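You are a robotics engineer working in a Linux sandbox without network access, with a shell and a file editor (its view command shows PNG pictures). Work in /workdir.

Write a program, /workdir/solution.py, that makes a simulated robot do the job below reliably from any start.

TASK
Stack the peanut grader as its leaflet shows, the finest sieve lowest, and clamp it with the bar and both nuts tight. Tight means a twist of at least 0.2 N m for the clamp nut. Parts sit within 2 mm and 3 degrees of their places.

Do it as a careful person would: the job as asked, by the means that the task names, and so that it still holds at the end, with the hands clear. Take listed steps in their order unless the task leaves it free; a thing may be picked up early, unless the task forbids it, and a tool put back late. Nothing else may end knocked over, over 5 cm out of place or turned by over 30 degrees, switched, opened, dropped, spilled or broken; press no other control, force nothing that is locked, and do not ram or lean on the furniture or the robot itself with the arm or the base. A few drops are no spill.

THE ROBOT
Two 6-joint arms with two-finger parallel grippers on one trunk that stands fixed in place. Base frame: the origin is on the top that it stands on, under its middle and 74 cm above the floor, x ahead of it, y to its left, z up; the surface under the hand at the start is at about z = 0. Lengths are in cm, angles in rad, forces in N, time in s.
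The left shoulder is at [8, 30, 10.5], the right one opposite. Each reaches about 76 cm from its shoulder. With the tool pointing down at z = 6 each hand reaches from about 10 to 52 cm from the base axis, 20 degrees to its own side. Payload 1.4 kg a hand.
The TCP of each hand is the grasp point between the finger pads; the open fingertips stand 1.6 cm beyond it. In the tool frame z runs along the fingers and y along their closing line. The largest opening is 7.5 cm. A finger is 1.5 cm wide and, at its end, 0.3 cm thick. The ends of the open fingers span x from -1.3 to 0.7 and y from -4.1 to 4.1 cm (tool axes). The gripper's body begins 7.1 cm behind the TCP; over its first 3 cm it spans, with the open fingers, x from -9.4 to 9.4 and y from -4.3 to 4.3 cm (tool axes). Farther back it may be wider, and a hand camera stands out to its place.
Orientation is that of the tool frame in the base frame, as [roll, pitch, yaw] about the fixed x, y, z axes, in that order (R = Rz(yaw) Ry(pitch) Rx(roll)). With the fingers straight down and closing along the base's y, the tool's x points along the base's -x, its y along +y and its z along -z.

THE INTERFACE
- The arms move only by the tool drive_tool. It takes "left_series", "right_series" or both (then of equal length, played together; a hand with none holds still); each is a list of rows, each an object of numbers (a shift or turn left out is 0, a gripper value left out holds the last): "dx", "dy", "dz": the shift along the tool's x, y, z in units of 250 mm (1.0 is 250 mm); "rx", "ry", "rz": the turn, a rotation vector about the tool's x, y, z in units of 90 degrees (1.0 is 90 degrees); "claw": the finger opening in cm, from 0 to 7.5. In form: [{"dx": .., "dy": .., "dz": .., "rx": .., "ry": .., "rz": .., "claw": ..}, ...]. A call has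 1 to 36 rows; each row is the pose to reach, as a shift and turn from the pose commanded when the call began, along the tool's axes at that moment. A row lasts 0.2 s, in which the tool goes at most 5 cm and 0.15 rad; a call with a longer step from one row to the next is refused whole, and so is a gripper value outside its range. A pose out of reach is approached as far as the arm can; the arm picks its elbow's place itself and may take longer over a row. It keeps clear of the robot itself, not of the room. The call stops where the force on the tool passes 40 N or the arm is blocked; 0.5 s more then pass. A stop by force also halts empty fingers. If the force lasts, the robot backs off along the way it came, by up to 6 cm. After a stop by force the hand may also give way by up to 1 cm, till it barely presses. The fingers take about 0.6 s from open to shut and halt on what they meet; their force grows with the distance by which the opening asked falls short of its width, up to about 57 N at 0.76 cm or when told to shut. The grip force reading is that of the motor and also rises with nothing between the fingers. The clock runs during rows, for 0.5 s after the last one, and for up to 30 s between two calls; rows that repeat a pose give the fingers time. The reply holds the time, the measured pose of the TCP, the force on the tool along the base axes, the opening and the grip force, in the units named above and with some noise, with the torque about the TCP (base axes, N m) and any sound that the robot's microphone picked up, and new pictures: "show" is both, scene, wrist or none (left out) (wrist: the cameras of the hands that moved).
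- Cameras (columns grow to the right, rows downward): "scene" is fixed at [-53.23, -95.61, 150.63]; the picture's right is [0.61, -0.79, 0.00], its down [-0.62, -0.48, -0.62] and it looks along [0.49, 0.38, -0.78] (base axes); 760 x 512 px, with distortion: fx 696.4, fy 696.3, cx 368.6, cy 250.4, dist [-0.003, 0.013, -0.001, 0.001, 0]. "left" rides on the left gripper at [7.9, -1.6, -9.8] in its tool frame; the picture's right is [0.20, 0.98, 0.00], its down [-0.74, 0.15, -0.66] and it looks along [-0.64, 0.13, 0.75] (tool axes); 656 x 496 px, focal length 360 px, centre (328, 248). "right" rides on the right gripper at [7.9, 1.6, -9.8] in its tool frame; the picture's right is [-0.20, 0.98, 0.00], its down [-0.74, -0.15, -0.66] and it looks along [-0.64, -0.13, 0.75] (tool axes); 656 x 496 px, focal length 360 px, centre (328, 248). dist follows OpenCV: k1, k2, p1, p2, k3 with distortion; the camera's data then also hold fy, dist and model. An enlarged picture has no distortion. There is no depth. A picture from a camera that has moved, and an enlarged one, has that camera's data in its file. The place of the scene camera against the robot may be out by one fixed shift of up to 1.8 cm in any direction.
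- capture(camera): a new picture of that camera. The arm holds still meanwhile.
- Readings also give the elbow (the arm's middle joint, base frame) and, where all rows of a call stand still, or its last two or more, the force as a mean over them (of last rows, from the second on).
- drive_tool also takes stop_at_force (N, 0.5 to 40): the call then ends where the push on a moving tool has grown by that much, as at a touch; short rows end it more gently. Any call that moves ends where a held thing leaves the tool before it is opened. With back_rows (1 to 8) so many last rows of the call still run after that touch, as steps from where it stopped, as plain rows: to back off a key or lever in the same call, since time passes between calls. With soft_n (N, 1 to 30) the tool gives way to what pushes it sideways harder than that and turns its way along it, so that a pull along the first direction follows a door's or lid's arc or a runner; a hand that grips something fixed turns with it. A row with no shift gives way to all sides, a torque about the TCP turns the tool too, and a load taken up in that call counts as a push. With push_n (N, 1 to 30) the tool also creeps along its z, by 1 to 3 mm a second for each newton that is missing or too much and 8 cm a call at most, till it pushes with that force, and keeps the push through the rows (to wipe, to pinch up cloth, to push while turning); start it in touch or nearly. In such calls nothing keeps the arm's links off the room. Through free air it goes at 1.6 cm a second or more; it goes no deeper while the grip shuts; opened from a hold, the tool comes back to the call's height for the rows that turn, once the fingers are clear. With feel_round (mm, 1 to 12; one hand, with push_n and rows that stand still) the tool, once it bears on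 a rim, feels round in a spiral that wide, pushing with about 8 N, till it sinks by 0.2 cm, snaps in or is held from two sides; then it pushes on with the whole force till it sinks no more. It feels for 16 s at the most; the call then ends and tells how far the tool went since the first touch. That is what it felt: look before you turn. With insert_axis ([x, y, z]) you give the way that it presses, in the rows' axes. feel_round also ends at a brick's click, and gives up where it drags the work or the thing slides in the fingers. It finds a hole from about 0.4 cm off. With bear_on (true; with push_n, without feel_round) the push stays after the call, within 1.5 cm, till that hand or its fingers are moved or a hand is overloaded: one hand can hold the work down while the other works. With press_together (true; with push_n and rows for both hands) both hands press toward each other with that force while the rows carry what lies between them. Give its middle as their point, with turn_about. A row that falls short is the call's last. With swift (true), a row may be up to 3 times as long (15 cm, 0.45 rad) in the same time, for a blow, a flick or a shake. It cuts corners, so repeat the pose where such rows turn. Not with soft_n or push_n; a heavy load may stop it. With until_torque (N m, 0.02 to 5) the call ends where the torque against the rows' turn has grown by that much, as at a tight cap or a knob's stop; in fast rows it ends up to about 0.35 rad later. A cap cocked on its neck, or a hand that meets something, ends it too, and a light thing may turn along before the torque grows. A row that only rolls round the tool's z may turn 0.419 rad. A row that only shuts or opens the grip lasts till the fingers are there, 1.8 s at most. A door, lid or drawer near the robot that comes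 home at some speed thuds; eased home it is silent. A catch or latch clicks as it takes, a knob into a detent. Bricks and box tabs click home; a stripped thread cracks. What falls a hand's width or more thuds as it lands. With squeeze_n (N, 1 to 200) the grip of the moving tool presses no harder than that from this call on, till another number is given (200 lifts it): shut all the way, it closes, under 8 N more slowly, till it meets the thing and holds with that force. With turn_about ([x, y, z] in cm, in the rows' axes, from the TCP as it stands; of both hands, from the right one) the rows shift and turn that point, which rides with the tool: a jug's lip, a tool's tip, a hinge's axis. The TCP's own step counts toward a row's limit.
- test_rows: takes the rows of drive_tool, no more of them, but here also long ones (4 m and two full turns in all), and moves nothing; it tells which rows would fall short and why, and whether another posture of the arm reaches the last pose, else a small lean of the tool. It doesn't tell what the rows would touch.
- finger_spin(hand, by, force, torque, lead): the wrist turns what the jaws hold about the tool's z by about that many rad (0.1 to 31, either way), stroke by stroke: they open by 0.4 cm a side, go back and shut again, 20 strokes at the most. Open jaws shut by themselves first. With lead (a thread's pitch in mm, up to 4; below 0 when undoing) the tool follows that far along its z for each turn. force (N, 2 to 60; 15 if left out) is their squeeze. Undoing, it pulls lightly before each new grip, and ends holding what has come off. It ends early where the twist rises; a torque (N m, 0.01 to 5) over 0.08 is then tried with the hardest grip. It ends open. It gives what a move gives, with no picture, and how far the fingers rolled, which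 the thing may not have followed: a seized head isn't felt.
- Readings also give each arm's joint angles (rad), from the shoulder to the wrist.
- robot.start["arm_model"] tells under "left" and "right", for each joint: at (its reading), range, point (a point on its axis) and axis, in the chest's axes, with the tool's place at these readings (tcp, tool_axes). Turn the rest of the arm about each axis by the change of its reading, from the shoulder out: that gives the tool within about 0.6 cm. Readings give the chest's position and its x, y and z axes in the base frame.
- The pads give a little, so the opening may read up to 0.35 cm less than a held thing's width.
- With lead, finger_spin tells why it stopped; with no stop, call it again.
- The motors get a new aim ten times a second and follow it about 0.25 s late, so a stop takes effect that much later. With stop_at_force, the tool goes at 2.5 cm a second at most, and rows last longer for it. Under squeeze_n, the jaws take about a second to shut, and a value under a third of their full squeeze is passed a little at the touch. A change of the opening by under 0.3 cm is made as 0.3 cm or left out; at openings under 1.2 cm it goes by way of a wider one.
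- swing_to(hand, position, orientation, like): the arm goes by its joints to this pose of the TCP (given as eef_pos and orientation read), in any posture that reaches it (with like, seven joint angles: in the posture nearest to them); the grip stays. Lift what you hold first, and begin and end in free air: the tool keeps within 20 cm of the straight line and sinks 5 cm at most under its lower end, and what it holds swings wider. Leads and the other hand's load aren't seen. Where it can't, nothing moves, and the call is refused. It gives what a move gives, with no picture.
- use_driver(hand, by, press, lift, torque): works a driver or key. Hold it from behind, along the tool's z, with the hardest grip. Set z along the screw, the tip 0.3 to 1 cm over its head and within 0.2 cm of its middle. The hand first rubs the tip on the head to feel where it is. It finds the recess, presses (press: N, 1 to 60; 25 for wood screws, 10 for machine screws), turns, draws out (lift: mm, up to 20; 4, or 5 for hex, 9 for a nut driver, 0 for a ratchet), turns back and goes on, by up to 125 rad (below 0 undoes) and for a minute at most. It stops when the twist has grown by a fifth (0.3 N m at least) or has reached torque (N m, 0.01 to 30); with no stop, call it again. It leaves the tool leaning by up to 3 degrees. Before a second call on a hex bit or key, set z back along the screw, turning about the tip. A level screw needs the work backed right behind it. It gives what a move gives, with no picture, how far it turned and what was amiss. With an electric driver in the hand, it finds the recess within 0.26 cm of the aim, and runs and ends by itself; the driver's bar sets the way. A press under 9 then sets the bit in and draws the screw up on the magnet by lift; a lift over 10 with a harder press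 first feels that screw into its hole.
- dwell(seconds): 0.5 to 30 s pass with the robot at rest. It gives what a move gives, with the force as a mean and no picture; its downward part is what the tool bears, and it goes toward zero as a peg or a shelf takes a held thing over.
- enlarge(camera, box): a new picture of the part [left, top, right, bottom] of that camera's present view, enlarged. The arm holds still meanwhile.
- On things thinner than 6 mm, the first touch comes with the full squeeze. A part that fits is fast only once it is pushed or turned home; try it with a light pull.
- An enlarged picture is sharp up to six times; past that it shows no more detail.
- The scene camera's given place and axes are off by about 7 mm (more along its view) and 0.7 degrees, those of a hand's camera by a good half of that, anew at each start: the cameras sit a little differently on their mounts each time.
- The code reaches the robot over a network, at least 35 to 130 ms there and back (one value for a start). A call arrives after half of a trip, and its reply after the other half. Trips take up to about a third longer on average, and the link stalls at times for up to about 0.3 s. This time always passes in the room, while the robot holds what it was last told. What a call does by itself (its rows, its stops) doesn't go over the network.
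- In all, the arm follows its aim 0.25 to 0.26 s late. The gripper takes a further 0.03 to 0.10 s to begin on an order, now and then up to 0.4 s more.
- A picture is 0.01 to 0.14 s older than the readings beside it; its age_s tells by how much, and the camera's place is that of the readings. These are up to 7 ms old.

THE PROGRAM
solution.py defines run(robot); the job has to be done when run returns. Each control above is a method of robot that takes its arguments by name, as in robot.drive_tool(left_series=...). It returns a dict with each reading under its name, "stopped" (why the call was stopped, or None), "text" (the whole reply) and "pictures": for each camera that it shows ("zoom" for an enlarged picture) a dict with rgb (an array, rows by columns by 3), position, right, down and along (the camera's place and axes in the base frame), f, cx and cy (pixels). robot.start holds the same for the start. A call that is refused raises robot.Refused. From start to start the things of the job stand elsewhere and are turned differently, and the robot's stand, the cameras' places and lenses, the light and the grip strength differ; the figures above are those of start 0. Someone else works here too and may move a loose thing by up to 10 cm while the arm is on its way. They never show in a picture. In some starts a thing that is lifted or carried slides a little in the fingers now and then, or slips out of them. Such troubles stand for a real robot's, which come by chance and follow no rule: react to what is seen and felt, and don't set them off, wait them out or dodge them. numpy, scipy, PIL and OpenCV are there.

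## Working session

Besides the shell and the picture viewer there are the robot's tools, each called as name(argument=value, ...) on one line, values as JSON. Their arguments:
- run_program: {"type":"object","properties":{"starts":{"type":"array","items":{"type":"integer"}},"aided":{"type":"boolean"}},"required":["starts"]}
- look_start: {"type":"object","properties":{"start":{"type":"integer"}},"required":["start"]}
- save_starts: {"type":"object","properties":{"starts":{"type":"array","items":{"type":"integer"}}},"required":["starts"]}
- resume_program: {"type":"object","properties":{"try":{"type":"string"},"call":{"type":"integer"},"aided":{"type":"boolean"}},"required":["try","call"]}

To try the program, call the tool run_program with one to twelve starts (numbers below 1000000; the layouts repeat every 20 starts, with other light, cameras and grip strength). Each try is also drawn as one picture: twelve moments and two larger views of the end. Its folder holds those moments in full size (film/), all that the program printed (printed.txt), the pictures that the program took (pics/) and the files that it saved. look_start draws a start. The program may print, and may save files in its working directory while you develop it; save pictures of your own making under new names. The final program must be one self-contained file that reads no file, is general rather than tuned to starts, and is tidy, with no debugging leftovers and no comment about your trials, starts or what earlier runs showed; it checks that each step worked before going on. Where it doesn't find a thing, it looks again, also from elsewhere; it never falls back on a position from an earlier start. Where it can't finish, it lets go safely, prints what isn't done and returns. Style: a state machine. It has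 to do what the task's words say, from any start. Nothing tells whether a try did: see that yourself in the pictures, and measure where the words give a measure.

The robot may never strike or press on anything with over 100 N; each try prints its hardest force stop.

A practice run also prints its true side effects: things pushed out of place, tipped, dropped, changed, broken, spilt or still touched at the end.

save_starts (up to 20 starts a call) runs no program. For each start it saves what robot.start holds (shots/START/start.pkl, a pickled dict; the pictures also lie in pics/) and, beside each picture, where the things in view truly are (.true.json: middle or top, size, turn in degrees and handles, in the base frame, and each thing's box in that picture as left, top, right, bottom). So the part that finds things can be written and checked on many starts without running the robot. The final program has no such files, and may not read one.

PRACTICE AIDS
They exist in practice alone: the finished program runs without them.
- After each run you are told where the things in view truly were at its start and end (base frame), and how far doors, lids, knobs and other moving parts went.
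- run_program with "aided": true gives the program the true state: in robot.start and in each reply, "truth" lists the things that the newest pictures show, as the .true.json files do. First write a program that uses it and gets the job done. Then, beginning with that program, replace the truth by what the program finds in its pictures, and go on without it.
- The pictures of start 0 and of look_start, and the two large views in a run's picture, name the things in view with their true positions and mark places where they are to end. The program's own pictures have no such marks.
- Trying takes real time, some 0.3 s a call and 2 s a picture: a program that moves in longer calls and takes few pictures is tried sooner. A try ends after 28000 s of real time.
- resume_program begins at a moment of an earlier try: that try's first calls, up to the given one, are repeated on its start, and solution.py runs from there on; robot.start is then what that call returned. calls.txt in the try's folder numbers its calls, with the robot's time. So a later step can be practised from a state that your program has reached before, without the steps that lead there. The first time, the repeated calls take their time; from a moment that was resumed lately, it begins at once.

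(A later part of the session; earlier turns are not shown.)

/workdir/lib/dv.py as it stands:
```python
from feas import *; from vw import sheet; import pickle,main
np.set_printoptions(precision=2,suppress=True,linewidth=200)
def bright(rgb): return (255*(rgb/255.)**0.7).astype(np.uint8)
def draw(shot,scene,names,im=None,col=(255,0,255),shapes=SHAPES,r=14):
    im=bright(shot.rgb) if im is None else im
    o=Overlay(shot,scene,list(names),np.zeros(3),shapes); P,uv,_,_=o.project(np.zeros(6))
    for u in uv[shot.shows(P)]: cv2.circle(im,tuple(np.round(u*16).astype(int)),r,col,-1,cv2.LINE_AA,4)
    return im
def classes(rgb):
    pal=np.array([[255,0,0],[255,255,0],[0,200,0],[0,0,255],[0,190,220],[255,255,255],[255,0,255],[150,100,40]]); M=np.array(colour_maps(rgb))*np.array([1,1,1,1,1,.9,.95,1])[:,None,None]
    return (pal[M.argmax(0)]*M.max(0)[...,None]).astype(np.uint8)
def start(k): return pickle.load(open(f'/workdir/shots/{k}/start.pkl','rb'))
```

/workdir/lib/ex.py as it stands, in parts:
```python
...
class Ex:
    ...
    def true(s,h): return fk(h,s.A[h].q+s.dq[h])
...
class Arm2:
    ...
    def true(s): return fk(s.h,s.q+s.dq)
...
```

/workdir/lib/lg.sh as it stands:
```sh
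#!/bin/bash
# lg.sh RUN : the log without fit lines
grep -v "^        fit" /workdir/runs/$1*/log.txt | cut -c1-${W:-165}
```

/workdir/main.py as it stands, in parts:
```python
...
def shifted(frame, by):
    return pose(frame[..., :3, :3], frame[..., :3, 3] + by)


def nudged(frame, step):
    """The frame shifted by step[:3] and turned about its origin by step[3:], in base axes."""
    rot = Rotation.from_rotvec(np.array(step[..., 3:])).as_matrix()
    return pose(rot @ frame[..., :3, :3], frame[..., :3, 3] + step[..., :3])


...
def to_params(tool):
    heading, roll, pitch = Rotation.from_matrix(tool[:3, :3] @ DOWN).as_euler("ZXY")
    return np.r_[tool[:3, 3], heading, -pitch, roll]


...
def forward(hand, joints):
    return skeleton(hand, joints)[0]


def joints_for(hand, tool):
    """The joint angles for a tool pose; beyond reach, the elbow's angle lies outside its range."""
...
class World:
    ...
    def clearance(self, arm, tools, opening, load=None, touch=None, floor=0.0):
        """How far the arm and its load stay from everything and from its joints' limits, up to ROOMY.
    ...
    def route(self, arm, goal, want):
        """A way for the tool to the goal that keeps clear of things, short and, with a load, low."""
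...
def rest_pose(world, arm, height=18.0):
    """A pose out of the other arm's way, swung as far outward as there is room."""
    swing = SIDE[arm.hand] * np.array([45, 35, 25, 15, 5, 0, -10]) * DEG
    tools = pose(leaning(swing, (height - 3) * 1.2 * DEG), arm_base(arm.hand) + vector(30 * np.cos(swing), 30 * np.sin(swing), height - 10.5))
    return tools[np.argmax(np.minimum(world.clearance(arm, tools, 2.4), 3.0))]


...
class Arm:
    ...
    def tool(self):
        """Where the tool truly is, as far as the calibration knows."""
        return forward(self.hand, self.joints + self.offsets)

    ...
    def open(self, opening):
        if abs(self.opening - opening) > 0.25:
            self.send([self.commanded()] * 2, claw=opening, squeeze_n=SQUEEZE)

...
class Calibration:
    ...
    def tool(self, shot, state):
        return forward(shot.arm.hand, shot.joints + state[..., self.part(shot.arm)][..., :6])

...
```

```bash
cd /workdir; cat src/80_job*; cat lib/vf.py; cat solution.py
```

```text
# ---------------------------------------------------------------------------------------------------
# The job, as a state machine: each state is a method that gives the next state

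NESTING = RING_HEIGHT - SKIRT
NUT_SQUEEZE = 20
MOST_TROUBLES = 6
WIDTHS = {"lid": (2.2, 3.0), "bar": (1.9, 2.7), **{name: (2.2, 3.1) for name in NUTS},
          **{name: (0.12, 0.9) for name in STACK[:-1]}}


class Job:
    def __init__(self, robot):
        self.robot = robot
        self.world = World()
        self.world.arms = {hand: Arm(robot, hand) for hand in SIDE}
        self.eyes = Eyes(robot, self.world)
        self.shots = []
        self.name = None
        self.plan = None
        self.tight = []
        self.setbacks = {}
        self.calibrated = False
        self.target = None
        self.trouble = None
        self.troubles = 0
        self.last_seen = None
        self.arc = None

    def work(self):
        state = self.survey
        while state is not None:
            try:
                state = state()
            except (Trouble, self.robot.Refused) as trouble:
                self.trouble, state = trouble, self.recover

    # ----- shared moves

    def travel(self, arm, goal, want=2.5):
        self.make_way(arm)
        arm.follow(self.world.route(arm, goal, want))

    def park(self, arm):
        rest = rest_pose(self.world, arm)
        if norm(offset(arm.tool, rest)[:3]) > 6:
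            arm.follow(self.world.route(arm, rest, 3.0))

    def make_way(self, arm):
        for other in self.world.arms.values():
            if other is not arm:
                self.park(other)

    def view(self, arm, target, nearest, farthest, merit):
        """Take a picture of a point from the pose that merit likes best; None if the arm can't see it."""
        self.make_way(arm)
        tools = view_poses(self.world, arm, target, nearest, farthest, arm.opening)
        if len(tools) == 0:
            return None
        self.travel(arm, tools[np.argmax(merit(tools))], 3.0)
        return arm.look()

    # ----- getting to know the place

    def survey(self):
        """Find board and stand roughly, and lift the hands above the posts."""
        eyes, pictures = self.eyes, self.robot.start["pictures"]
        for arm in self.world.arms.values():
            eyes.calibrate_mount(arm, pictures[arm.hand])
        eyes.guess_stand(eyes.scene_shot(pictures["scene"]))
        seen = False
        for arm in self.world.arms.values():
            if norm(arm.tool[:2, 3] - self.world.things["stand"][:2, 3]) < 24:
                seen |= eyes.learn_stand(arm.shot(pictures[arm.hand])) is not None
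        for arm in self.world.arms.values():
            arm.open(2.0)
            arm.follow(self.world.route(arm, rest_pose(self.world, arm, 26.0), ROOMY))
        if not seen:
            eyes.guess_stand(eyes.overview())
        return self.calibrate

    def calibrate(self):
        """Let each hand's camera see the stand from several sides, till its joint offsets are known."""
        things = self.world.things
        for arm in self.world.arms.values():
            used = []

            def merit(tools):
                joints = joints_for(arm.hand, tools)
                fresh = np.min([norm(joints - old) for old in used] + [np.full(len(tools), 1.3)], axis=0)
                return fresh - 0.15 * norm(joints - arm.joints) - 9 * (len(used) < 1) * (tools[:, 2, 3] < 24)

            for _ in range(9):
                shot = self.view(arm, things["stand"][:3, 3] + 4 * UP, 22, 38, merit)
                if shot is not None and self.eyes.learn_stand(shot) is not None:
                    used.append(shot.joints)
                    self.shots.append(shot)
                if len(used) == 4:
                    break
            else:
                raise Trouble(f"the {arm.hand} camera does not find the stand")
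        self.calibrated = True
        return self.take_stock

    def take_stock(self):
        """Find the board exactly, and every part that the pictures so far and an overview show."""
        eyes = self.eyes
        for arm in self.world.arms.values():
            self.park(arm)
        for shot in self.shots:
            shot.camera = eyes.calibration.camera(shot, eyes.calibration.state)
        eyes.refine_board(self.shots, spread(2.5, 0.01, 0.01, 1.5))
        overview = eyes.overview()
        eyes.align_scene_camera(overview)
        for name in SIEVES + ("lid", "pan", "bar") + NUTS:
            eyes.spot(name, [overview] + self.shots)
        self.shots = []
        return self.choose

    # ----- picking a part up

    def choose(self):
        """Take up the first piece of the job that is not done yet."""
        for self.name in PARTS:
            if self.name not in self.world.built:
                self.eyes.review(self.eyes.overview(1))
                return self.reach if self.name in self.world.things else self.find
            if self.name in NUTS and self.name not in self.tight:
                return self.take_nut
        return self.finish

    def find(self):
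        """Look for the part where it was last, then in an overview, then with the hands' cameras everywhere."""
        eyes, name = self.eyes, self.name
        self.world.things.pop(name, None)
        place, self.last_seen = self.last_seen, None
        if place is not None and self.examine(place):
            return self.reach
        for arm in self.world.arms.values():
            self.park(arm)
        overview = eyes.overview()
        eyes.review(overview)
        flat_fit = eyes.search(name, [overview])
        if flat_fit is not None and is_sound(flat_fit, 0.6):
            self.world.things[name] = flat_fit.frame
            return self.reach
        fits = [eyes.tumbled(name, overview, (WORK_MIDDLE[0], eyes.middle()[1]), WORK_HALF), flat_fit]
        sweep = apply(self.world.things["board"], vector(*grid([-36, -18, 0, 18, 36], [-15, 15]), 0))
        for target in [fit.frame[:3, 3] for fit in fits if fit is not None] + list(sweep[np.argsort(sweep[:, 1])]):
            if self.examine(target):
                return self.reach
        eyes.empty_places = []
        raise Trouble(f"the {name} is nowhere to be seen")

    def examine(self, place):
        """Look down on a place with a hand's camera; gives whether the part was found about there."""
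        world, name = self.world, self.name
        heights = [1.0, 3.0]
        if norm(place[:2] - world.things["stand"][:2, 3]) < 10 and world.built:
            heights.append(world.things[world.built[-1]][2, 3] + 2.5)
        target = np.r_[place[:2], 0.4 * heights[-1]]
        for arm in sorted(world.arms.values(), key=lambda arm: norm(target - arm_base(arm.hand))):
            shot = self.view(arm, target, 22, 32, lambda tools: -(tools @ arm.mount)[:, 2, 2] + RANDOM.uniform(0, 0.15, len(tools)))
            if shot is not None:
                fit = self.eyes.tumbled(name, shot, place[:2], (21, 21), heights)
                if fit is not None:
                    world.things[name] = fit.frame
                    return True
        return False

    def seats(self):
        """The poses in which the part may end, in the stand's axes."""
        things, name = self.world.things, self.name
        if name in STACK:
            level = STACK.index(name)
            below = apply(inverse(things["stand"]), things[STACK[level - 1] if level else "stand"][:3, 3])
            return [flat(*0.5 * below[:2], PLATE_TOP + NESTING * level)]
        if name == "bar":
            return [flat(0, 0, SHOULDER)]
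        taken = [apply(inverse(things["stand"]), things[nut][:3, 3])[0] for nut in NUTS if nut in self.world.built]
        return [flat(x, 0, SHOULDER + BAR_HEIGHT) for x in (POST_X, -POST_X) if all(x * other < 0 for other in taken)]

    def grip(self):
        plan = self.plan
        heading = plan.pick_heading
        if plan.name == "bar":
            headings = headings_for("bar", self.world.things["bar"], 5)
            heading = headings[np.abs(wrap(headings - heading)).argmin()]
        return grip_pose(plan.name, self.world.things[plan.name], heading, plan.lean, plan.side)

    def reach(self):
        """Choose a grip, go above it and look whether the part lies as thought."""
        world, name = self.world, self.name
        stand = world.things["stand"]
        self.plan = plan = plan_transfer(world, name, [stand @ seat for seat in self.seats()])
        plan.goal = inverse(stand) @ plan.goal
        plan.arm.open(grip_opening(name))
        thought = world.things[name]
        self.travel(plan.arm, shifted(self.grip(), HOVER * UP))
        shot = plan.arm.look()
        if not self.eyes.measure(name, shot):
            self.eyes.empty_places.append((name, centre_of(name, thought)))
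            self.note_setback()
            return self.reach if self.eyes.spot(name, [shot], thought[:2, 3], (14, 14)) else self.find
        self.eyes.review(shot)
        rooms = world.clearance(plan.arm, shifted(self.grip(), np.outer([0, 2, HOVER], UP)), grip_opening(name),
                                touch=world.bearers(world.things[name]) | {name})
        if norm(world.things[name][:3, 3] - thought[:3, 3]) > 1.5 or rooms.min() < 0:
            self.note_setback()
            return self.reach
        return self.grasp

    def grasp(self):
        """Close the fingers on the part, lift it and see how it lies in them."""
        world, name, arm = self.world, self.name, self.plan.arm
        grip = self.grip()
        arm.line(shifted(grip, 3.2 * UP))
        arm.settle(shifted(grip, 3.2 * UP), 0.15, 2)
        if not self.eyes.measure(name, arm.look()) or norm(offset(grip, self.grip())[:3]) > 1:
            raise Trouble(f"the {name} has moved")
        grip = self.grip()
        arm.follow(through(arm.tool, shifted(grip, np.outer([2.4, 0.3, 0], UP)), 0.8))
        arm.shut(NUT_SQUEEZE if name in NUTS else SQUEEZE)
        if not self.holds(arm):
            raise Trouble(f"the fingers missed the {name}")
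        arm.load = Load(name, inverse(grip) @ world.things.pop(name))
        arm.line(shifted(arm.tool, (HOVER - 2) * UP))
        if not (self.holds(arm) and self.eyes.in_hand(arm, arm.look())):
            raise Trouble(f"the {name} is not in the hand")
        return self.carry

    def holds(self, arm):
        least, most = WIDTHS[self.name]
        return least < arm.opening < most

    # ----- putting it in its place

    def seat_tool(self, stand):
        plan = self.plan
        goal = stand @ plan.goal
        return tool_for(plan.arm.load, goal, grip_pose(plan.name, goal, plan.place_heading, plan.lean, plan.side))

    def sight(self, sure=True):
        """Measure load and stand in one picture; gives the step from the load to its goal."""
        arm = self.plan.arm
        shot = arm.look()
        if not (self.holds(arm) and self.eyes.in_hand(arm, shot)):
            raise Trouble(f"the {self.name} is not in the hand")
        stand = self.eyes.learn_stand(shot, sure)
        if stand is None and sure:
            raise Trouble("the stand is out of sight")
        self.target = self.seat_tool(self.world.things["stand"] if stand is None else stand)
        return offset(arm.tool @ arm.load.frame, self.target @ arm.load.frame)

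    def carry(self):
        """Bring the part to where its way in begins."""
        world, plan, arm = self.world, self.plan, self.plan.arm
        stand = world.things["stand"]
        if plan.final and plan.name in NUTS:
            arc = stroke_arc(world, arm, stand @ plan.goal, [plan.lean])[1]
            plan.place_heading, plan.sweep = arc[1], arc[1] - arc[2]
        self.target = self.seat_tool(stand)
        shifts = approach(plan.name, self.target, plan.side, stand) if plan.final else np.outer([2.5, 0], UP)
        self.travel(arm, shifted(self.target, shifts[0]), 2.0)
        if not plan.final and plan.goal[2, 3] < 1:
            return self.set_down
        self.sight(sure=False)
        if len(shifts) > 2:
            arm.follow(through(arm.tool, shifted(self.target, shifts[:-1]), 2.0))
        return self.align

    def gap(self):
        """How far above its goal the load first meets something."""
        if not self.plan.final:
            return 0.0
        return SKIRT if self.name in STACK else POST_TOP - self.plan.goal[2, 3]

    def align(self):
        """Hover just above the goal till the picture shows the part square over it."""
        arm = self.plan.arm
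        hover = (self.gap() + 0.35) * UP
        for attempt in range(7):
            error = self.sight() + np.r_[hover, 0, 0, 0]
            worst = norm(error[:2]) + (abs(error[5]) * POST_X if self.name == "bar" else 0)
            if worst < (0.11 if self.name in STACK else 0.07) + 0.015 * attempt and abs(error[2]) < 0.25 and norm(error[3:5]) < 1.2 * DEG:
                break
            arm.line(shifted(self.target, hover), 0.6)
            arm.settle(shifted(self.target, hover), 0.04, 4)
        return self.start_nut if self.name in NUTS and self.plan.final else self.lower

    def lower(self):
        """Bring the part down onto its seat and check that it got there."""
        arm = self.plan.arm
        arm.line(shifted(self.target, -0.3 * UP), 0.3, free=False)
        self.eyes.calibration.loosen(0.05, 0.3 * DEG)
        error = self.sight()
        if error[2] > -0.25:
            return self.release
        self.note_setback()
        arm.line(shifted(arm.tool, (self.gap() + 0.5 + error[2]) * UP), 0.5)
        return self.align

    def set_down(self):
        self.plan.arm.line(shifted(self.target, -0.4 * UP), 0.6, free=False)
        return self.release

    def let_go(self, arm):
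        """Open the fingers and lift them off the part."""
        arm.relax()
        arm.open(release_opening(self.name))
        if arm.load is not None:
            self.world.things[arm.load.name], arm.load = arm.tool @ arm.load.frame, None
        arm.line(shifted(arm.tool, 3.0 * UP), 1.0)

    def release(self):
        """Let go and check how the part sits."""
        world, plan, name, arm = self.world, self.plan, self.name, self.plan.arm
        self.let_go(arm)
        shot = arm.look()
        if not plan.final:
            return self.reach if self.eyes.measure(name, shot) else self.find
        expected = inverse(world.things["stand"]) @ world.things[name]
        seat = plan.goal @ flat(0, 0, 0, bearing(expected[:3, 0]))
        stand = self.eyes.learn_stand(shot)
        found = None if stand is None else self.eyes.placed(name, shot, stand, seat)
        if found is None:
            raise Trouble(f"the {name} is not where it was put")
        error = offset(seat, found)
        if norm(error[:2]) > 0.35 or abs(error[2]) > 0.22 or slant(found) > 2.3 * DEG:
            world.things[name] = world.things["stand"] @ found
            self.note_setback()
            return self.reach
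        world.things[name] = world.things["stand"] @ flat(*found[:2, 3], seat[2, 3], bearing(found[:3, 0]))
        world.built.append(name)
        return self.choose

    def note_setback(self):
        self.setbacks[self.name] = self.setbacks.get(self.name, 0) + 1
        if self.setbacks[self.name] > 8:
            raise Trouble(f"the {self.name} gave too much trouble")

    def start_nut(self):
        return None

    def recover(self):
        """After a trouble, go on with what is still held, or clear the hands and look for the part anew."""
        self.troubles += 1
        if self.troubles > MOST_TROUBLES:
            return None
        if not self.calibrated:
            return self.calibrate if "stand" in self.world.things else self.survey
        self.eyes.calibration.loosen(0.3, 2 * DEG)
        for arm in self.world.arms.values():
            if arm.load is not None and self.holds(arm) and self.eyes.in_hand(arm, arm.look()):
                self.rise(arm)
                return self.carry
            if arm.load is not None:
                self.last_seen, arm.load = (arm.tool @ arm.load.frame)[:3, 3], None
                arm.open(release_opening(self.name))
                self.rise(arm)
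                return self.find
        if self.plan is not None:
            self.plan.arm.open(release_opening(self.plan.name))
            self.rise(self.plan.arm)
        if self.name not in self.world.built and self.name in self.world.things:
            self.last_seen = self.world.things.pop(self.name)[:3, 3]
        return self.choose

    def rise(self, arm):
        """Lift the hand by as much as there is room for."""
        tools = shifted(arm.tool, np.outer(np.arange(0, 4.1, 0.5), UP))
        rooms = self.world.clearance(arm, tools, arm.opening, arm.load)
        count = np.argmin(np.r_[rooms >= min(rooms[0] - 0.3, 0.5), False])
        arm.follow(tools[:count:2], free=False)
"""usage: vf.py RUN [-c] fit ids | sID ...   (-c: crop round the fit)"""
import sys,glob; sys.path.insert(0,'/workdir/lib')
from dv import *
def rundir(r):
    g=sorted(glob.glob(f'/workdir/runs/{r}*')); return g[-1]
def fits(d):
    out=[]; f=open(d+'/fits.pkl','rb')
    while True:
        try: out.append(pickle.load(f))
        except EOFError: return out
def load_shot(d,sid,cam):
    s=pickle.load(open(f'{d}/s{sid}.pkl','rb')); rgb=cv2.imdecode(s['jpg'],1)
    sh=Shot(dict(rgb=rgb,f=s['f'],cx=s['c'][0],cy=s['c'][1]),cam,s['gains']); sh.free=np.unpackbits(s['free'])[:rgb.shape[0]*rgb.shape[1]].reshape(rgb.shape[:2]); sh.meta=s; return sh
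def picture(d,F,i,crop=False,raw=False):
    sid,cam,scene,names,cov,frame,shapes,fit=F[i]; shapes=shapes or SHAPES; sh=load_shot(d,sid,cam)
    fr=scene[names[0]] if frame is None else frame; mv=nudged(fr,fit.step)@inverse(fr)
    after=scene|{n:mv@scene[n] for n in names}
    im=bright(sh.rgb); im=(im*(0.75+0.25*sh.free[...,None])).astype(np.uint8)
    if not raw:
        im=draw(sh,scene,names,im,(0,255,255),shapes,8); im=draw(sh,after,names,im,(255,0,255),shapes,12)
    if crop:
        uv=Overlay(sh,{n:after[n] for n in names},names,np.zeros(3),shapes).project(np.zeros(6))[1]
        uv=np.clip(uv,0,im.shape[1::-1]); c=(uv.min(0)+uv.max(0))/2; h=max(np.ptp(uv,axis=0).max()*0.7,40)
        k=250/h; im=cv2.warpAffine(im,np.array([[k,0,250-k*c[0]],[0,k,250-k*c[1]]]),(500,500),flags=cv2.INTER_CUBIC)
    return im,f'{i} s{sid} {names[0]} ev{fit.evidence:.2f} m{fit.matched:.2f} s{fit.seen:.2f}'
if __name__=='__main__':
    d=rundir(sys.argv[1]); F=fits(d); a=[x for x in sys.argv[2:] if not x.startswith('-')]; ims=[]; L=[]
    for x in a:
        if x[0]=='s': im,l=bright(load_shot(d,int(x[1:]),np.eye(4)).rgb),x
        else: im,l=picture(d,F,int(x),'-c' in sys.argv,'-r' in sys.argv)
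        ims.append(im); L.append(l)
    cols=min(len(ims),3 if '-c' in sys.argv or len(ims)>4 else 2); w=max(i.shape[1] for i in ims)*cols
    sheet(ims,'/workdir/view/a.png',cols,min(1,1600/w),L)
import sys; sys.path.insert(0,'/workdir/lib')
from dev import *
def run(robot):
    drive(robot,lambda job,nm: sum(job.setbacks.values())>4)
```

View /workdir/start0/pics/000_scene.png

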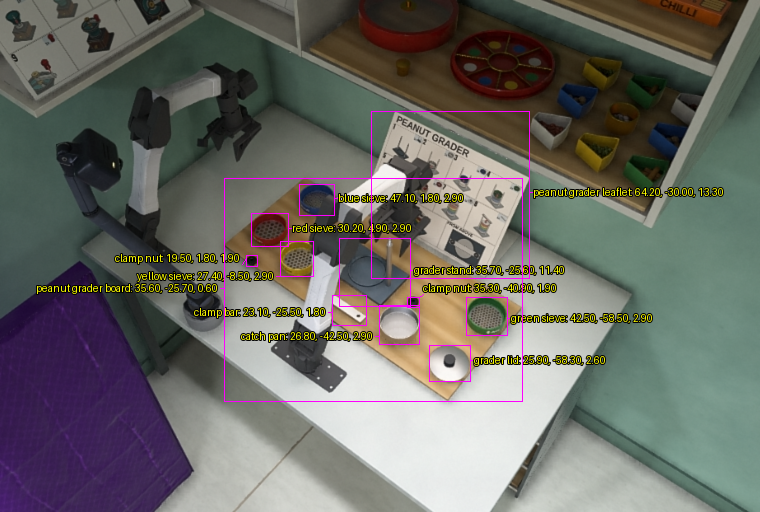

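```bash
cd /workdir; cat lib/feas.py lib/dv.py lib/lay.py; ls shots shots/0 shots/0/pics view runs/018_start19 | head -120; cat shots/0/pics/000_scene.true.json | head -80
```

```text
import sys,json,time; sys.path.insert(0,'/workdir')
from main import *
class A:
    def __init__(s,h): s.hand=h; s.offsets=np.zeros(6); s.tool=from_params(np.array([29,30*SIDE[h],20,0,.3,0]))
NAMES={'grader stand':'stand','catch pan':'pan','blue sieve':'blue','green sieve':'green','yellow sieve':'yellow','red sieve':'red','grader lid':'lid','clamp bar':'bar','peanut grader board':'board'}
def from_truth(TT):
    out={}; nuts=list(NUTS)
    for t in TT:
        n=NAMES.get(t['name']) or (nuts.pop(0) if t['name']=='clamp nut' else None)
        if n: out[n]=flat(*t['centre'][:2],t['centre'][2]-SHAPES[n].height/2,t['yaw']*DEG); out[n+'_tilt']=t['tilt']
    b=out.get('board')
    for n in [k for k in out if k.endswith('_tilt')]:
        t=out.pop(n)*DEG; n=n[:-5]
        if t>2*DEG and b is not None:
            p=apply(inverse(b),out[n][:3,3]); d=b[:3,0]*np.sign(p[0]) if abs(p[0])-38>abs(p[1])-17 else b[:3,1]*np.sign(p[1])
            if n=='bar': d=out[n][:3,0]*np.sign(d@out[n][:3,0])
            R=upright(UP*np.cos(t)+d*np.sin(t)); c=out[n][:3,3]+UP*SHAPES[n].height/2
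            out[n]=pose(R@out[n][:3,:3],c-R[:,2]*SHAPES[n].height/2)
    return out
def layout(k): return from_truth(json.load(open(f'/workdir/shots/{k}/pics/000_scene.true.json'))['things'])
if __name__=='__main__':
  for k in range(20):
    w=World(); w.things=layout(k); w.arms={h:A(h) for h in SIDE}; S=w.things['stand']; out=[]; t0=time.time()
    for i,n in enumerate(STACK+('bar',)+NUTS):
        if n not in w.things: continue
        z=1.4+2.8*i if n in STACK else 18 if n=='bar' else 19.2; best=[]
        for px in ((7,-7) if n in NUTS else (0,)):
          seat=S@flat(px,0,z); b=(-999,)
          for h,a in w.arms.items():
            o=w.arms['left' if h=='right' else 'right']; o.tool=from_params(np.array([22,47*SIDE[o.hand],20,0,.3,0]))
            leans=np.arange(10,46,5)*DEG; sides=[1,-1] if n in STACK[:-1] else [0]
            H=headings_for(n,w.things[n]); L,Sd,HH=np.meshgrid(leans,sides,H,indexing='ij')
            T=grip_pose(n,w.things[n],HH,L,Sd); c=np.minimum(w.clearance(a,T,grip_opening(n),touch=[n]),w.clearance(a,shifted(T,5*UP),grip_opening(n),touch=[n])); cp=c.max(-1)
            H2=headings_for(n,seat); L,Sd,HH=np.meshgrid(leans,sides,H2,indexing='ij'); keep=w.things.pop(n)
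            T=grip_pose(n,seat,HH,L,Sd); c2=np.max([w.clearance(a,shifted(T[...,None,:,:],entry_shifts(n,T,Sd,S,way+0*Sd)),release_opening(n),touch=list(STACK)+['bar']*(n in NUTS)).min(-1) for way in ((1,-1) if n=='lid' else (1,))],0); cq=c2.max(-1); w.things[n]=keep
            m=np.minimum(cp,cq); j=np.unravel_index(m.argmax(),m.shape)
            b=max(b,(m[j],h[0],int(round(leans[j[0]]/DEG)),cp[j],cq[j]))
          best.append(b)
        w.things[n]=seat; b=max(best)
        out.append(f"{n[:3]} {b[1]}{b[2]} {b[3]:.1f}/{b[4]:.1f}"+('!!' if b[0]<0.8 else ''))
    print(k,' | '.join(out),f'{time.time()-t0:.0f}s')
from feas import *; from vw import sheet; import pickle,main
np.set_printoptions(precision=2,suppress=True,linewidth=200)
def bright(rgb): return (255*(rgb/255.)**0.7).astype(np.uint8)
def draw(shot,scene,names,im=None,col=(255,0,255),shapes=SHAPES,r=14):
    im=bright(shot.rgb) if im is None else im
    o=Overlay(shot,scene,list(names),np.zeros(3),shapes); P,uv,_,_=o.project(np.zeros(6))
    for u in uv[shot.shows(P)]: cv2.circle(im,tuple(np.round(u*16).astype(int)),r,col,-1,cv2.LINE_AA,4)
    return im
def classes(rgb):
    pal=np.array([[255,0,0],[255,255,0],[0,200,0],[0,0,255],[0,190,220],[255,255,255],[255,0,255],[150,100,40]]); M=np.array(colour_maps(rgb))*np.array([1,1,1,1,1,.9,.95,1])[:,None,None]
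    return (pal[M.argmax(0)]*M.max(0)[...,None]).astype(np.uint8)
def start(k): return pickle.load(open(f'/workdir/shots/{k}/start.pkl','rb'))
import json,pickle,numpy as np
for k in range(20):
    T=json.load(open(f'shots/{k}/pics/000_scene.true.json'))['things']
    s=pickle.load(open(f'shots/{k}/start.pkl','rb')); c=s['pictures']['scene']
    print(k,'cam',np.round(c['position']).astype(int),'f',int(c['f']),'L',np.round(s['left_eef_pos']).astype(int),'R',np.round(s['right_eef_pos']).astype(int))
    print('   ',' '.join(f"{t['name'].replace('grader ','').replace('peanut ','').replace('clamp ','').replace(' sieve','').replace('catch ','')}({t['centre'][0]:.0f},{t['centre'][1]:.0f}"+(f",y{t['yaw']:.0f}" if any(w in t['name'] for w in('stand','bar','board','leaflet')) else '')+(f",z{t['foot_top_z'][0]}" if t['foot_top_z'][0]!=1.2 and not any(w in t['name'] for w in('board','leaflet')) else '')+(f",t{t['tilt']}" if t['tilt'] else '')+')' for t in T))
runs/018_start19:
calls.txt
film
film.png
fits.pkl
log.txt
pics
printed.txt
s0.pkl
s1.pkl
s10.pkl
s100.pkl
s102.pkl
s104.pkl
s105.pkl
s106.pkl
s107.pkl
s108.pkl
s109.pkl
s11.pkl
s110.pkl
s111.pkl
s112.pkl
s113.pkl
s114.pkl
s115.pkl
s116.pkl
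s117.pkl
s118.pkl
s119.pkl
s12.pkl
s14.pkl
s16.pkl
s17.pkl
s18.pkl
s19.pkl
s2.pkl
s20.pkl
s21.pkl
s22.pkl
s23.pkl
s24.pkl
s25.pkl
s27.pkl
s28.pkl
s30.pkl
s31.pkl
s32.pkl
s33.pkl
s34.pkl
s35.pkl
s36.pkl
s37.pkl
s38.pkl
s39.pkl
s4.pkl
s40.pkl
s42.pkl
s43.pkl
s44.pkl
s45.pkl
s46.pkl
s47.pkl
s48.pkl
s49.pkl
s5.pkl
s50.pkl
s51.pkl
s52.pkl
s53.pkl
s54.pkl
s55.pkl
s57.pkl
s58.pkl
s59.pkl
s6.pkl
s60.pkl
s61.pkl
s62.pkl
s63.pkl
s64.pkl
s65.pkl
s67.pkl
s68.pkl
s69.pkl
s7.pkl
s70.pkl
s71.pkl
s72.pkl
s73.pkl
s74.pkl
s75.pkl
s76.pkl
s77.pkl
s78.pkl
s79.pkl
s8.pkl
s80.pkl
s81.pkl
s82.pkl
s84.pkl
s85.pkl
s86.pkl
s87.pkl
s88.pkl
s89.pkl
s9.pkl
s90.pkl
s91.pkl
s92.pkl
s93.pkl
s94.pkl
s95.pkl
s96.pkl
s98.pkl
snap109.pkl
snap157.pkl
snap184.pkl
snap246.pkl
snap290.pkl
{"time_s": 0.0, "things": [{"name": "grader stand", "centre": [35.7, -25.6, 11.4], "size": [19.0, 12.5, 20.3], "yaw": -92.0, "tilt": 0, "foot_top_z": [1.2, 21.5], "box": [339, 238, 410, 306]}, {"name": "catch pan", "centre": [26.8, -42.5, 2.9], "size": [10.0, 10.0, 3.4], "yaw": -91.0, "tilt": 0, "foot_top_z": [1.2, 4.6], "box": [379, 305, 419, 344]}, {"name": "blue sieve", "centre": [47.1, 1.8, 2.9], "size": [10.0, 10.0, 3.4], "yaw": -96.0, "tilt": 0, "foot_top_z": [1.2, 4.6], "box": [299, 184, 334, 215]}, {"name": "green sieve", "centre": [42.5, -58.5, 2.9], "size": [10.0, 10.0, 3.4], "yaw": 142.0, "tilt": 0, "foot_top_z": [1.2, 4.6], "box": [466, 297, 507, 335]}, {"name": "yellow sieve", "centre": [27.4, -8.5, 2.9], "size": [10.0, 10.0, 3.4], "yaw": -91.0, "tilt": 0, "foot_top_z": [1.2, 4.6], "box": [280, 241, 313, 276]}, {"name": "red sieve", "centre": [30.2, 4.9, 2.9], "size": [10.0, 10.0, 3.4], "yaw": -91.0, "tilt": 0, "foot_top_z": [1.2, 4.6], "box": [251, 213, 288, 246]}, {"name": "grader lid", "centre": [25.9, -58.3,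 2.6], "size": [10.0, 10.0, 2.8], "yaw": 142.0, "tilt": 0, "foot_top_z": [1.2, 4.0], "box": [429, 345, 470, 381]}, {"name": "clamp bar", "centre": [23.1, -25.5, 1.8], "size": [17.2, 2.4, 1.2], "yaw": -91.0, "tilt": 0, "foot_top_z": [1.2, 2.4], "box": [332, 295, 366, 325]}, {"name": "clamp nut", "centre": [19.5, 1.8, 1.9], "size": [2.8, 2.8, 1.4], "yaw": 116.0, "tilt": 0, "foot_top_z": [1.2, 2.6], "box": [246, 255, 257, 266]}, {"name": "clamp nut", "centre": [35.3, -40.9, 1.9], "size": [2.8, 2.8, 1.4], "yaw": -165.0, "tilt": 0, "foot_top_z": [1.2, 2.6], "box": [407, 297, 419, 307]}, {"name": "peanut grader board", "centre": [35.6, -25.7, 0.6], "size": [76.0, 34.0, 1.2], "yaw": -91.0, "tilt": 0, "foot_top_z": [0.0, 1.2], "box": [224, 178, 522, 401]}, {"name": "peanut grader leaflet", "centre": [64.2, -30.0, 13.3], "size": [42.0, 19.3, 26.5], "yaw": -90.0, "tilt": 0, "foot_top_z": [0.0, 26.5], "box": [371, 111, 529, 278]}]}
```

```bash
cd /workdir; python - <<'P'
import json
for k in range(20):
    T=json.load(open(f'shots/{k}/pics/000_scene.true.json'))['things']
    print(k,[t['name'].split()[0] for t in T if 'sieve' in t['name']],[t['size'] for t in T if 'sieve' in t['name']][:1],[t['name'] for t in T if not any(w in t['name'] for w in('sieve','grader','clamp','catch'))])
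P
python lib/lay.py; ls shots | wc -l; cat lib/vw.py
```

```text
0 ['blue', 'green', 'yellow', 'red'] [[10.0, 10.0, 3.4]] []
1 ['blue', 'green', 'yellow', 'red'] [[10.0, 10.0, 3.4]] []
2 ['blue', 'green', 'yellow', 'red'] [[10.0, 10.0, 3.4]] []
3 ['blue', 'green', 'yellow', 'red'] [[10.0, 10.0, 3.4]] []
4 ['blue', 'green', 'yellow', 'red'] [[10.0, 10.0, 3.4]] []
5 ['blue', 'green', 'yellow', 'red'] [[10.0, 10.0, 3.4]] []
6 ['blue', 'green', 'yellow', 'red'] [[10.0, 10.0, 3.4]] []
7 ['blue', 'green', 'yellow', 'red'] [[10.0, 10.0, 3.4]] []
8 ['blue', 'green', 'yellow', 'red'] [[10.0, 10.0, 3.4]] []
9 ['blue', 'green', 'yellow', 'red'] [[10.0, 10.0, 3.4]] []
10 ['blue', 'green', 'yellow', 'red'] [[10.0, 10.0, 3.4]] []
11 ['blue', 'green', 'yellow', 'red'] [[10.0, 10.0, 3.4]] []
12 ['blue', 'green', 'yellow', 'red'] [[10.0, 10.0, 3.4]] []
13 ['blue', 'green', 'yellow', 'red'] [[10.0, 10.0, 3.4]] []
14 ['blue', 'green', 'yellow', 'red'] [[10.0, 10.0, 3.4]] []
15 ['blue', 'green', 'yellow', 'red'] [[10.0, 10.0, 3.4]] []
16 ['blue', 'green', 'yellow', 'red'] [[10.0, 10.0, 3.4]] []
17 ['blue', 'green', 'yellow', 'red'] [[10.0, 10.0, 3.4]] []
18 ['blue', 'green', 'yellow', 'red'] [[10.0, 10.0, 3.4]] []
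19 ['blue', 'green', 'yellow', 'red'] [[10.0, 10.0, 3.4]] []
0 cam [-53 -96 151] f 696 L [40 29 12] R [ 40 -29  12]
    stand(36,-26,y-92) pan(27,-42) blue(47,2) green(42,-58) yellow(27,-8) red(30,5) lid(26,-58) bar(23,-26,y-91) nut(20,2) nut(35,-41) board(36,-26,y-91) leaflet(64,-30,y-90)
1 cam [-47 -90  85] f 696 L [40 29 12] R [ 40 -29  12]
    stand(35,-6,y179) pan(24,-22) blue(39,23) green(45,-38) yellow(19,13) red(20,27) lid(22,-37) bar(11,-4,y-93,z0.0) nut(30,16) nut(43,-18) board(32,-5,y-90) leaflet(59,-5,y-90)
2 cam [ -18 -102   96] f 696 L [40 29 11] R [ 40 -29  13]
    stand(37,-15,y-90) pan(24,-36) blue(45,10) green(47,-41) yellow(19,1,z-0.1,t15) red(26,14) lid(26,-50) bar(25,-17,y113) nut(37,23) nut(38,-32) board(37,-15,y-90) leaflet(64,-15,y-90)
3 cam [-22 -74 127] f 696 L [40 29 12] R [ 40 -29  12]
    stand(40,-14,y-48) pan(20,-15) blue(49,15) green(47,-49) yellow(19,1) red(26,16) lid(28,-39) bar(16,-39,y-101,z0.0) nut(38,16) nut(38,-34) board(35,-18,y-88) leaflet(64,-20,y-90)
4 cam [-27  61 113] f 696 L [40 29 12] R [ 40 -29  12]
    stand(37,0,y-90) pan(21,-18) blue(51,30) green(50,-30) yellow(22,16) red(36,28) lid(27,-36) bar(20,-4,y-43,z0.0,t10) nut(22,30) nut(46,-16) board(37,0,y-90) leaflet(64,0,y-90)
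5 cam [  6 -58  87] f 523 L [40 29 11] R [ 40 -29  12]
    stand(42,3,y-81) pan(23,-20) blue(41,30) green(47,-32) yellow(21,18) red(25,32) lid(30,-38) bar(22,-6,y-137) nut(46,16) nut(38,-22) board(33,-2,y-86) leaflet(64,0,y-90)
6 cam [-44 -72 149] f 696 L [40 29 12] R [ 40 -29  12]
    stand(44,0,y-96) pan(28,-17) blue(52,36,z-0.1,t9) green(45,-26) yellow(31,8) red(26,34) lid(28,-38) bar(14,5,y-110,z0.0) nut(40,14) nut(31,-28) board(37,0,y-90) leaflet(65,-1,y-90)
7 cam [-27 -45  77] f 678 L [40 29 12] R [ 40 -29  12]
    stand(42,1,y-91) pan(25,-19) blue(44,40) green(37,-18) yellow(20,18) red(21,36) lid(27,-33,z-0.6,t15) bar(24,-0,y46) nut(35,16) nut(47,-18) board(33,5,y-92) leaflet(64,7,y-91)
8 cam [-22 -77 102] f 696 L [40 29 12] R [ 40 -29  12]
    stand(44,6,y-91) pan(16,-6,z-0.3,t11) blue(40,42) green(46,-25) yellow(28,26) red(20,42) lid(20,-21) bar(20,6,y164) nut(49,24) board(36,8,y-89) leaflet(64,10,y-90)
9 cam [-7  0 62] f 333 L [40 29 11] R [ 40 -29  12]
    stand(43,-3,y5) pan(28,-17) blue(45,30) green(50,-30) yellow(32,21) red(31,37) lid(29,-30) bar(13,-10,y-87,z0.0) nut(55,31,z-0.5,t65) nut(40,-24) board(37,0,y-90) leaflet(64,0,y-90)
10 cam [-22 -60 125] f 696 L [40 29 12] R [ 40 -29  12]
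    stand(44,1,y-84) pan(24,-17) blue(50,30) green(49,-35) yellow(20,17) red(31,39,z-0.4,t13) lid(26,-37) bar(26,1,y-36) nut(36,16) nut(48,-13) board(35,0,y-91) leaflet(64,0,y-90)
11 cam [-17 -70 115] f 696 L [40 29 11] R [ 40 -29  12]
    stand(35,-1,y-88) pan(22,-9) blue(48,32) green(47,-35) yellow(26,16) red(20,34) lid(30,-28) bar(16,8,y-109,z0.0,t11) nut(49,14) nut(37,-14) board(35,-1,y-88) leaflet(64,0,y-90)
12 cam [ -66 -126   86] f 696 L [40 29 12] R [ 40 -29  12]
    stand(42,7,y-177) pan(29,-20) blue(48,31) green(47,-34) yellow(23,17) red(25,30) lid(29,-41,z-0.4,t10) bar(16,-0,y-99,z0.0) nut(34,18) nut(44,-23) board(36,-1,y-90) leaflet(64,-10,y-90)
13 cam [  1 -47  92] f 524 L [40 29 12] R [ 40 -29  12]
    stand(38,2,y-5) pan(20,-16) blue(42,17) green(43,-33) yellow(26,18) red(42,36) lid(27,-38,z-0.5,t13) bar(24,1,y-89) nut(54,31,z-0.1,t90) nut(35,-17) board(36,1,y-89) leaflet(65,3,y-90)
14 cam [-14 -65 119] f 696 L [40 29 12] R [ 40 -29  12]
    stand(38,-2,y88) pan(25,-20) blue(51,38,z-0.4,t12) green(50,-29) yellow(24,20) red(33,39,z-0.3,t14) lid(31,-36) bar(12,-0,y-62,z0.0) nut(50,16) nut(49,-6) board(37,0,y-90) leaflet(64,0,y-90)
15 cam [-33 -65 113] f 696 L [40 29 12] R [ 40 -29  12]
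    stand(40,-12,y-51) pan(21,-18) blue(44,36) green(50,-34) yellow(24,16) red(38,12) lid(24,-31) bar(23,-1,y-90) nut(48,14) nut(41,-29) board(36,-1,y-90) leaflet(64,2,y-90)
16 cam [ -9 -50  82] f 597 L [40 29 12] R [ 40 -29  12]
    stand(36,-1,y-89) pan(22,-19) blue(51,34,z-0.1,t10) green(40,-24) yellow(20,16) red(26,28) lid(24,-32) bar(20,-1,y141) nut(39,12) nut(47,-11) board(36,-1,y-89) leaflet(65,-2,y-91)
17 cam [-11 -50  81] f 573 L [40 29 12] R [ 40 -29  12]
    stand(38,0,y-159) pan(27,-16) blue(49,35) green(42,-31) yellow(24,23) red(35,38) lid(25,-35) bar(16,-12,y85,z0.0) nut(45,13) nut(47,-15) board(35,2,y-88) leaflet(65,0,y-89)
18 cam [-27  40  67] f 679 L [40 29 12] R [ 39 -22  12]
    stand(36,-20,y-90) pan(20,-39) blue(50,18,z-0.4,t11) green(42,-47) yellow(28,-3) red(30,12) lid(24,-54) bar(20,-16,y146) nut(20,9) nut(36,-34) board(36,-20,y-90) leaflet(65,-19,y-90)
19 cam [ -4  34 137] f 696 L [40 29 12] R [ 40 -29  12]
    stand(37,-0,y-90) pan(22,-21) blue(45,34) green(50,-31) yellow(28,17) red(24,32) lid(27,-36) bar(21,1,y115) nut(42,20) nut(50,-3) board(37,-0,y-90) leaflet(64,0,y-90)
20
import numpy as np, cv2
def sheet(ims,path,cols=3,scale=1.0,labels=None):
    ims=[cv2.resize(np.ascontiguousarray(i),None,fx=scale,fy=scale,interpolation=cv2.INTER_AREA if scale<1 else cv2.INTER_CUBIC) for i in ims]
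    h=max(i.shape[0] for i in ims); w=max(i.shape[1] for i in ims); rows=(len(ims)+cols-1)//cols
    M=np.zeros((rows*h,cols*w,3),np.uint8)
    for k,i in enumerate(ims):
        if i.ndim==2: i=np.dstack([i]*3)
        i=i.copy()
        if labels is not None:
            cv2.putText(i,str(labels[k]),(4,16),0,0.5,(0,0,0),3); cv2.putText(i,str(labels[k]),(4,16),0,0.5,(255,255,0),1)
        M[k//cols*h:k//cols*h+i.shape[0],k%cols*w:k%cols*w+i.shape[1]]=i
    cv2.imwrite(path,M[...,::-1])
```

```bash
cd /workdir; W=200 lib/lg.sh 018 | tail -90; cat runs/018_start19/printed.txt | tail -30
```

```text
align yellow [171] t=289 cpu=41
    sight [172] [ 0.31  0.28 -1.29] [ 1.26 -1.57  0.14] load [ 1.65 -4.83  2.15] F [-4.5, -3.8, -3.4] TRUE [ 0.3  -0.3  10.95] tilt 0
    sight [178] [-0.03  0.08 -0.93] [-0.25  0.61 -0.09] load [ 1.6  -4.88  2.19] F [-0.8, -0.7, -3.6] TRUE [ 0.1   0.   10.55] tilt 0
lower yellow [178] t=296 cpu=42
    sight [180] [ 0.03 -0.   -0.05] [-0.46 -0.04  0.03] load [ 1.6  -4.85  2.14] F [0.8, 0.6, 8.5] TRUE [-0.1   0.    9.65] tilt 0
release yellow [180] t=299 cpu=42
    placed [184] yellow [ 0.02 -0.01  9.55] tilt 0.7 TRUE [-0.1   0.    9.65] tilt 0
choose yellow [184] t=304 cpu=42
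reach red [185] t=304 cpu=42
    plan red left lean 35 side -1.0 pick 35 place 15 final False goal [28.22 25.39  1.2 ]
grasp red [189] t=318 cpu=44
    shut [195] 0.29
carry red [197] t=328 cpu=45
set_down red [198] t=330 cpu=45
release red [199] t=332 cpu=45
reach red [203] t=337 cpu=45
    plan red left lean 35 side -1.0 pick 0 place -45 final True goal [37.11  0.56 13.6 ]
grasp red [206] t=341 cpu=46
    shut [210] 0.29
carry red [212] t=349 cpu=46
    sight [214] [11.46  0.12 -2.5 ] [-0.07  0.34  0.46] load [1.41 4.86 2.58] F [-1.7, 4.9, -5.2] TRUE [ -0.2  -11.6   14.85] tilt 0
align red [215] t=358 cpu=48
    sight [216] [ 0.03  0.08 -1.79] [ 0.02 -0.17 -0.2 ] load [1.42 4.86 2.57] F [-5.2, 5.6, -4.9] TRUE [ 0.    0.   14.25] tilt 0
    sight [222] [-0.08 -0.14 -0.78] [-0.37 -0.22 -0.07] load [1.43 4.86 2.56] F [3.4, -6.5, 2.5] TRUE [-0.2   0.1  13.25] tilt 0
    sight [228] [ 0.14 -0.34 -0.95] [0.31 0.22 0.06] load [1.42 4.86 2.57] F [0.4, -0.1, -3.0] TRUE [-0.2   0.   13.25] tilt 0
    sight [234] [-0.23  0.33 -1.05] [-0.03 -0.32  0.09] load [1.42 4.86 2.57] F [3.1, -2.5, 1.8] TRUE [ 0.3   0.3  13.45] tilt 0
    sight [240] [-0.02 -0.02 -0.99] [0.03 0.13 0.05] load [1.41 4.86 2.56] F [-2.9, 4.8, -4.7] TRUE [-0.1   0.   13.45] tilt 0
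lower red [240] t=384 cpu=49
    sight [242] [-0.1   0.02 -0.  ] [ 0.1   0.53 -0.05] load [1.38 4.9  2.55] F [4.3, -5.1, 5.4] TRUE [ 0.    0.   12.45] tilt 0
release red [242] t=387 cpu=49
    placed [246] red [ 0.04  0.04 12.35] tilt 0.0 TRUE [ 0.    0.   12.35] tilt 0
choose red [246] t=391 cpu=49
reach lid [247] t=391 cpu=49
    plan lid right lean 35 side 0.0 pick -45 place -15 final False goal [ 25.81 -19.72   1.2 ]
grasp lid [251] t=404 cpu=51
    shut [257] 2.67
carry lid [259] t=415 cpu=51
set_down lid [260] t=418 cpu=52
release lid [261] t=420 cpu=52
reach lid [265] t=425 cpu=52
    plan lid right lean 35 side 0.0 pick -5 place 10 final True goal [37.12  0.61 16.35]
grasp lid [268] t=429 cpu=52
    shut [272] 2.67
carry lid [274] t=437 cpu=53
    sight [276] [11.85  0.06 -2.25] [-0.04 -0.1  -0.07] load [ 1.19 -0.03  2.75] F [-0.5, -6.4, -6.3] TRUE [ -0.4  -11.9   17.45] tilt 0
align lid [277] t=445 cpu=54
    sight [278] [ 0.24 -0.03 -1.98] [-0.01 -0.1  -0.25] load [ 1.19 -0.03  2.76] F [-7.3, -7.1, -7.8] TRUE [-0.1  -0.3  17.25] tilt 0
    sight [284] [ 0.11  0.02 -0.94] [ 0.08 -0.16  0.06] load [ 1.2  -0.03  2.75] F [-4.1, -6.5, -7.5] TRUE [-0.   -0.1  16.15] tilt 0
lower lid [284] t=452 cpu=54
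    sight [286] [ 0.03 -0.09 -0.07] [-0.6   0.68 -0.1 ] load [ 1.21 -0.04  2.74] F [3.5, 7.0, 8.0] TRUE [-0.2   0.1  15.15] tilt 0
release lid [286] t=455 cpu=55
    placed [290] lid [-0.04  0.11 15.22] tilt 0.0 TRUE [-0.2   0.1  15.15] tilt 0
choose lid [290] t=460 cpu=55
reach bar [291] t=460 cpu=55
    plan bar left lean 40 side -1.0 pick -63 place 32 final False goal [32.22 25.53  1.2 ]
  TROUBLE the right hand finds no free way
recover bar [292] t=462 cpu=56
choose bar [293] t=465 cpu=56
find bar [294] t=465 cpu=56
  TROUBLE the right hand finds no free way
recover bar [294] t=465 cpu=57
choose bar [295] t=468 cpu=57
find bar [296] t=468 cpu=57
reach bar [302] t=476 cpu=60
    plan bar left lean 40 side 0.0 pick -63 place -90 final True goal [37.08  0.52 19.34]
grasp bar [304] t=486 cpu=61
    shut [308] 2.32
carry bar [310] t=494 cpu=61
  TROUBLE the left hand finds no free way
recover bar [310] t=494 cpu=62
carry bar [312] t=499 cpu=62
    sight [314] [-0.21 -0.18 -4.2 ] [-0.55  0.62 -0.38] load [0.93 0.   1.46] F [-7.5, 4.6, -9.7] TRUE [-0.2   0.   22.65] tilt 0
align bar [315] t=505 cpu=63
  TROUBLE the stand is out of sight
recover bar [316] t=506 cpu=64
carry bar [318] t=509 cpu=64
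    sight [320] [ 0.05  0.01 -4.52] [0.4  0.62 0.19] load [0.93 0.   1.45] F [6.7, -4.0, 4.2] TRUE [-0.1  -0.1  22.85] tilt 0
align bar [321] t=512 cpu=65
  TROUBLE the stand is out of sight
recover bar [322] t=513 cpu=65
carry bar [324] t=516 cpu=65
    sight [326] [-0.12  0.1  -4.83] [0.5  0.73 0.1 ] load [0.93 0.   1.46] F [1.4, -0.5, 1.1] TRUE [-0.1   0.1  23.25] tilt 0
align bar [327] t=520 cpu=66
  TROUBLE the stand is out of sight
recover bar [328] t=521 cpu=66
carry bar [330] t=524 cpu=67
    sight [332] [ 0.07 -0.1  -4.29] [-0.25 -0.02 -0.02] load [0.93 0.   1.45] F [-7.2, 5.9, -8.1] TRUE [-0.3  -0.1  22.75] tilt 0
align bar [333] t=528 cpu=67
  TROUBLE the stand is out of sight
recover bar [334] t=528 cpu=68
[292] reach: the right hand finds no free way
[294] find: the right hand finds no free way
[310] carry: the left hand finds no free way
[316] align: the stand is out of sight
[322] align: the stand is out of sight
[328] align: the stand is out of sight
[334] align: the stand is out of sight
built 6 tight 0 setbacks {'blue': 1} calls 334 t 528.3 cpu 68
```

```bash
cd /workdir; cat > lib/off.py <<'P'
"""offline world from a snapshot"""
import sys; sys.path.insert(0,'/workdir/lib')
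from vf import *
class OA:
    def __init__(s,h,tool,offsets=np.zeros(6),mount=None,opening=2.0,load=None): s.hand=h; s.tool=tool; s.offsets=offsets; s.mount=mount; s.opening=opening; s.load=load
def from_snap(path):
    S=pickle.load(open(path,'rb')); w=World(); w.things=S['things']; w.built=S['built']
    for i,h in enumerate(SIDE):
        a=S['arms'][h]; st=S['state'][12*i:12*i+12]
        w.arms[h]=OA(h,forward(h,joints_for(h,a['command'])+st[:6]),st[:6],nudged(a['given_mount'],st[6:]))
    return w
P
python - <<'P'
import sys; sys.path.insert(0,'lib')
from off import *
w=from_snap('runs/018_start19/snap290.pkl'); a=w.arms['right']; a.opening=4.2
print(to_params(a.tool),to_params(w.arms['left'].tool)); rest=rest_pose(w,a); print(to_params(rest))
print(w.clearance(a,np.array([a.tool,rest]),4.2))
for d in (UP,-a.tool[:3,2]):
    print(w.clearance(a,shifted(a.tool,np.outer(np.arange(0,12),d)),4.2))
print(joints_for('right',a.tool))
for i in range(5):
    t=time.time()
    try: r=w.route(a,rest,3.0); print(len(r),w.clearance(a,r,4.2),time.time()-t)
    except Trouble as e: print(e)
P
```

```text
[36.61  0.55 22.3   0.18  0.61  0.  ] [31.43 48.37 18.32  0.61  0.35  0.02]
[ 27.21 -51.21  18.    -0.79   0.31   0.  ]
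[1.66 4.  ]
[  1.66   2.6    3.11   0.45  -2.79  -7.83 -13.44 -16.38 -19.37 -22.4  -25.48 -28.6 ]
[  1.66   2.46   3.32   2.8    1.02  -0.88  -2.92  -5.17  -7.76 -11.04 -17.02 -19.35]
[0.87 0.38 1.02 1.24 1.95 0.6 ]
26 [2.16 2.15 2.56 3.49 3.32 3.98 4.   4.   4.   4.   4.   4.   4.   4.   4.   4.   4.   4.   4.   4.   4.   4.   4.   4.   4.   4.  ] 0.7442221641540527
26 [2.28 2.32 2.17 2.92 2.28 3.05 4.   4.   4.   4.   4.   4.   4.   4.   4.   4.   4.   4.   4.   4.   4.   4.   4.   4.   4.   4.  ] 0.6785528659820557
26 [2.36 2.25 2.86 3.57 3.36 3.84 4.   4.   4.   4.   4.   4.   4.   4.   4.   4.   4.   4.   4.   4.   4.   4.   4.   4.   4.   4.  ] 0.7111475467681885
26 [2.29 2.25 2.86 3.42 2.77 2.99 4.   4.   4.   4.   4.   4.   4.   4.   4.   4.   4.   4.   4.   4.   4.   4.   4.   4.   4.   4.  ] 0.7264671325683594
26 [2.21 2.9  2.85 3.43 3.37 3.7  4.   4.   4.   4.   4.   4.   4.   4.   4.   4.   4.   4.   4.   4.   4.   4.   4.   4.   4.   4.  ] 0.7263789176940918
```

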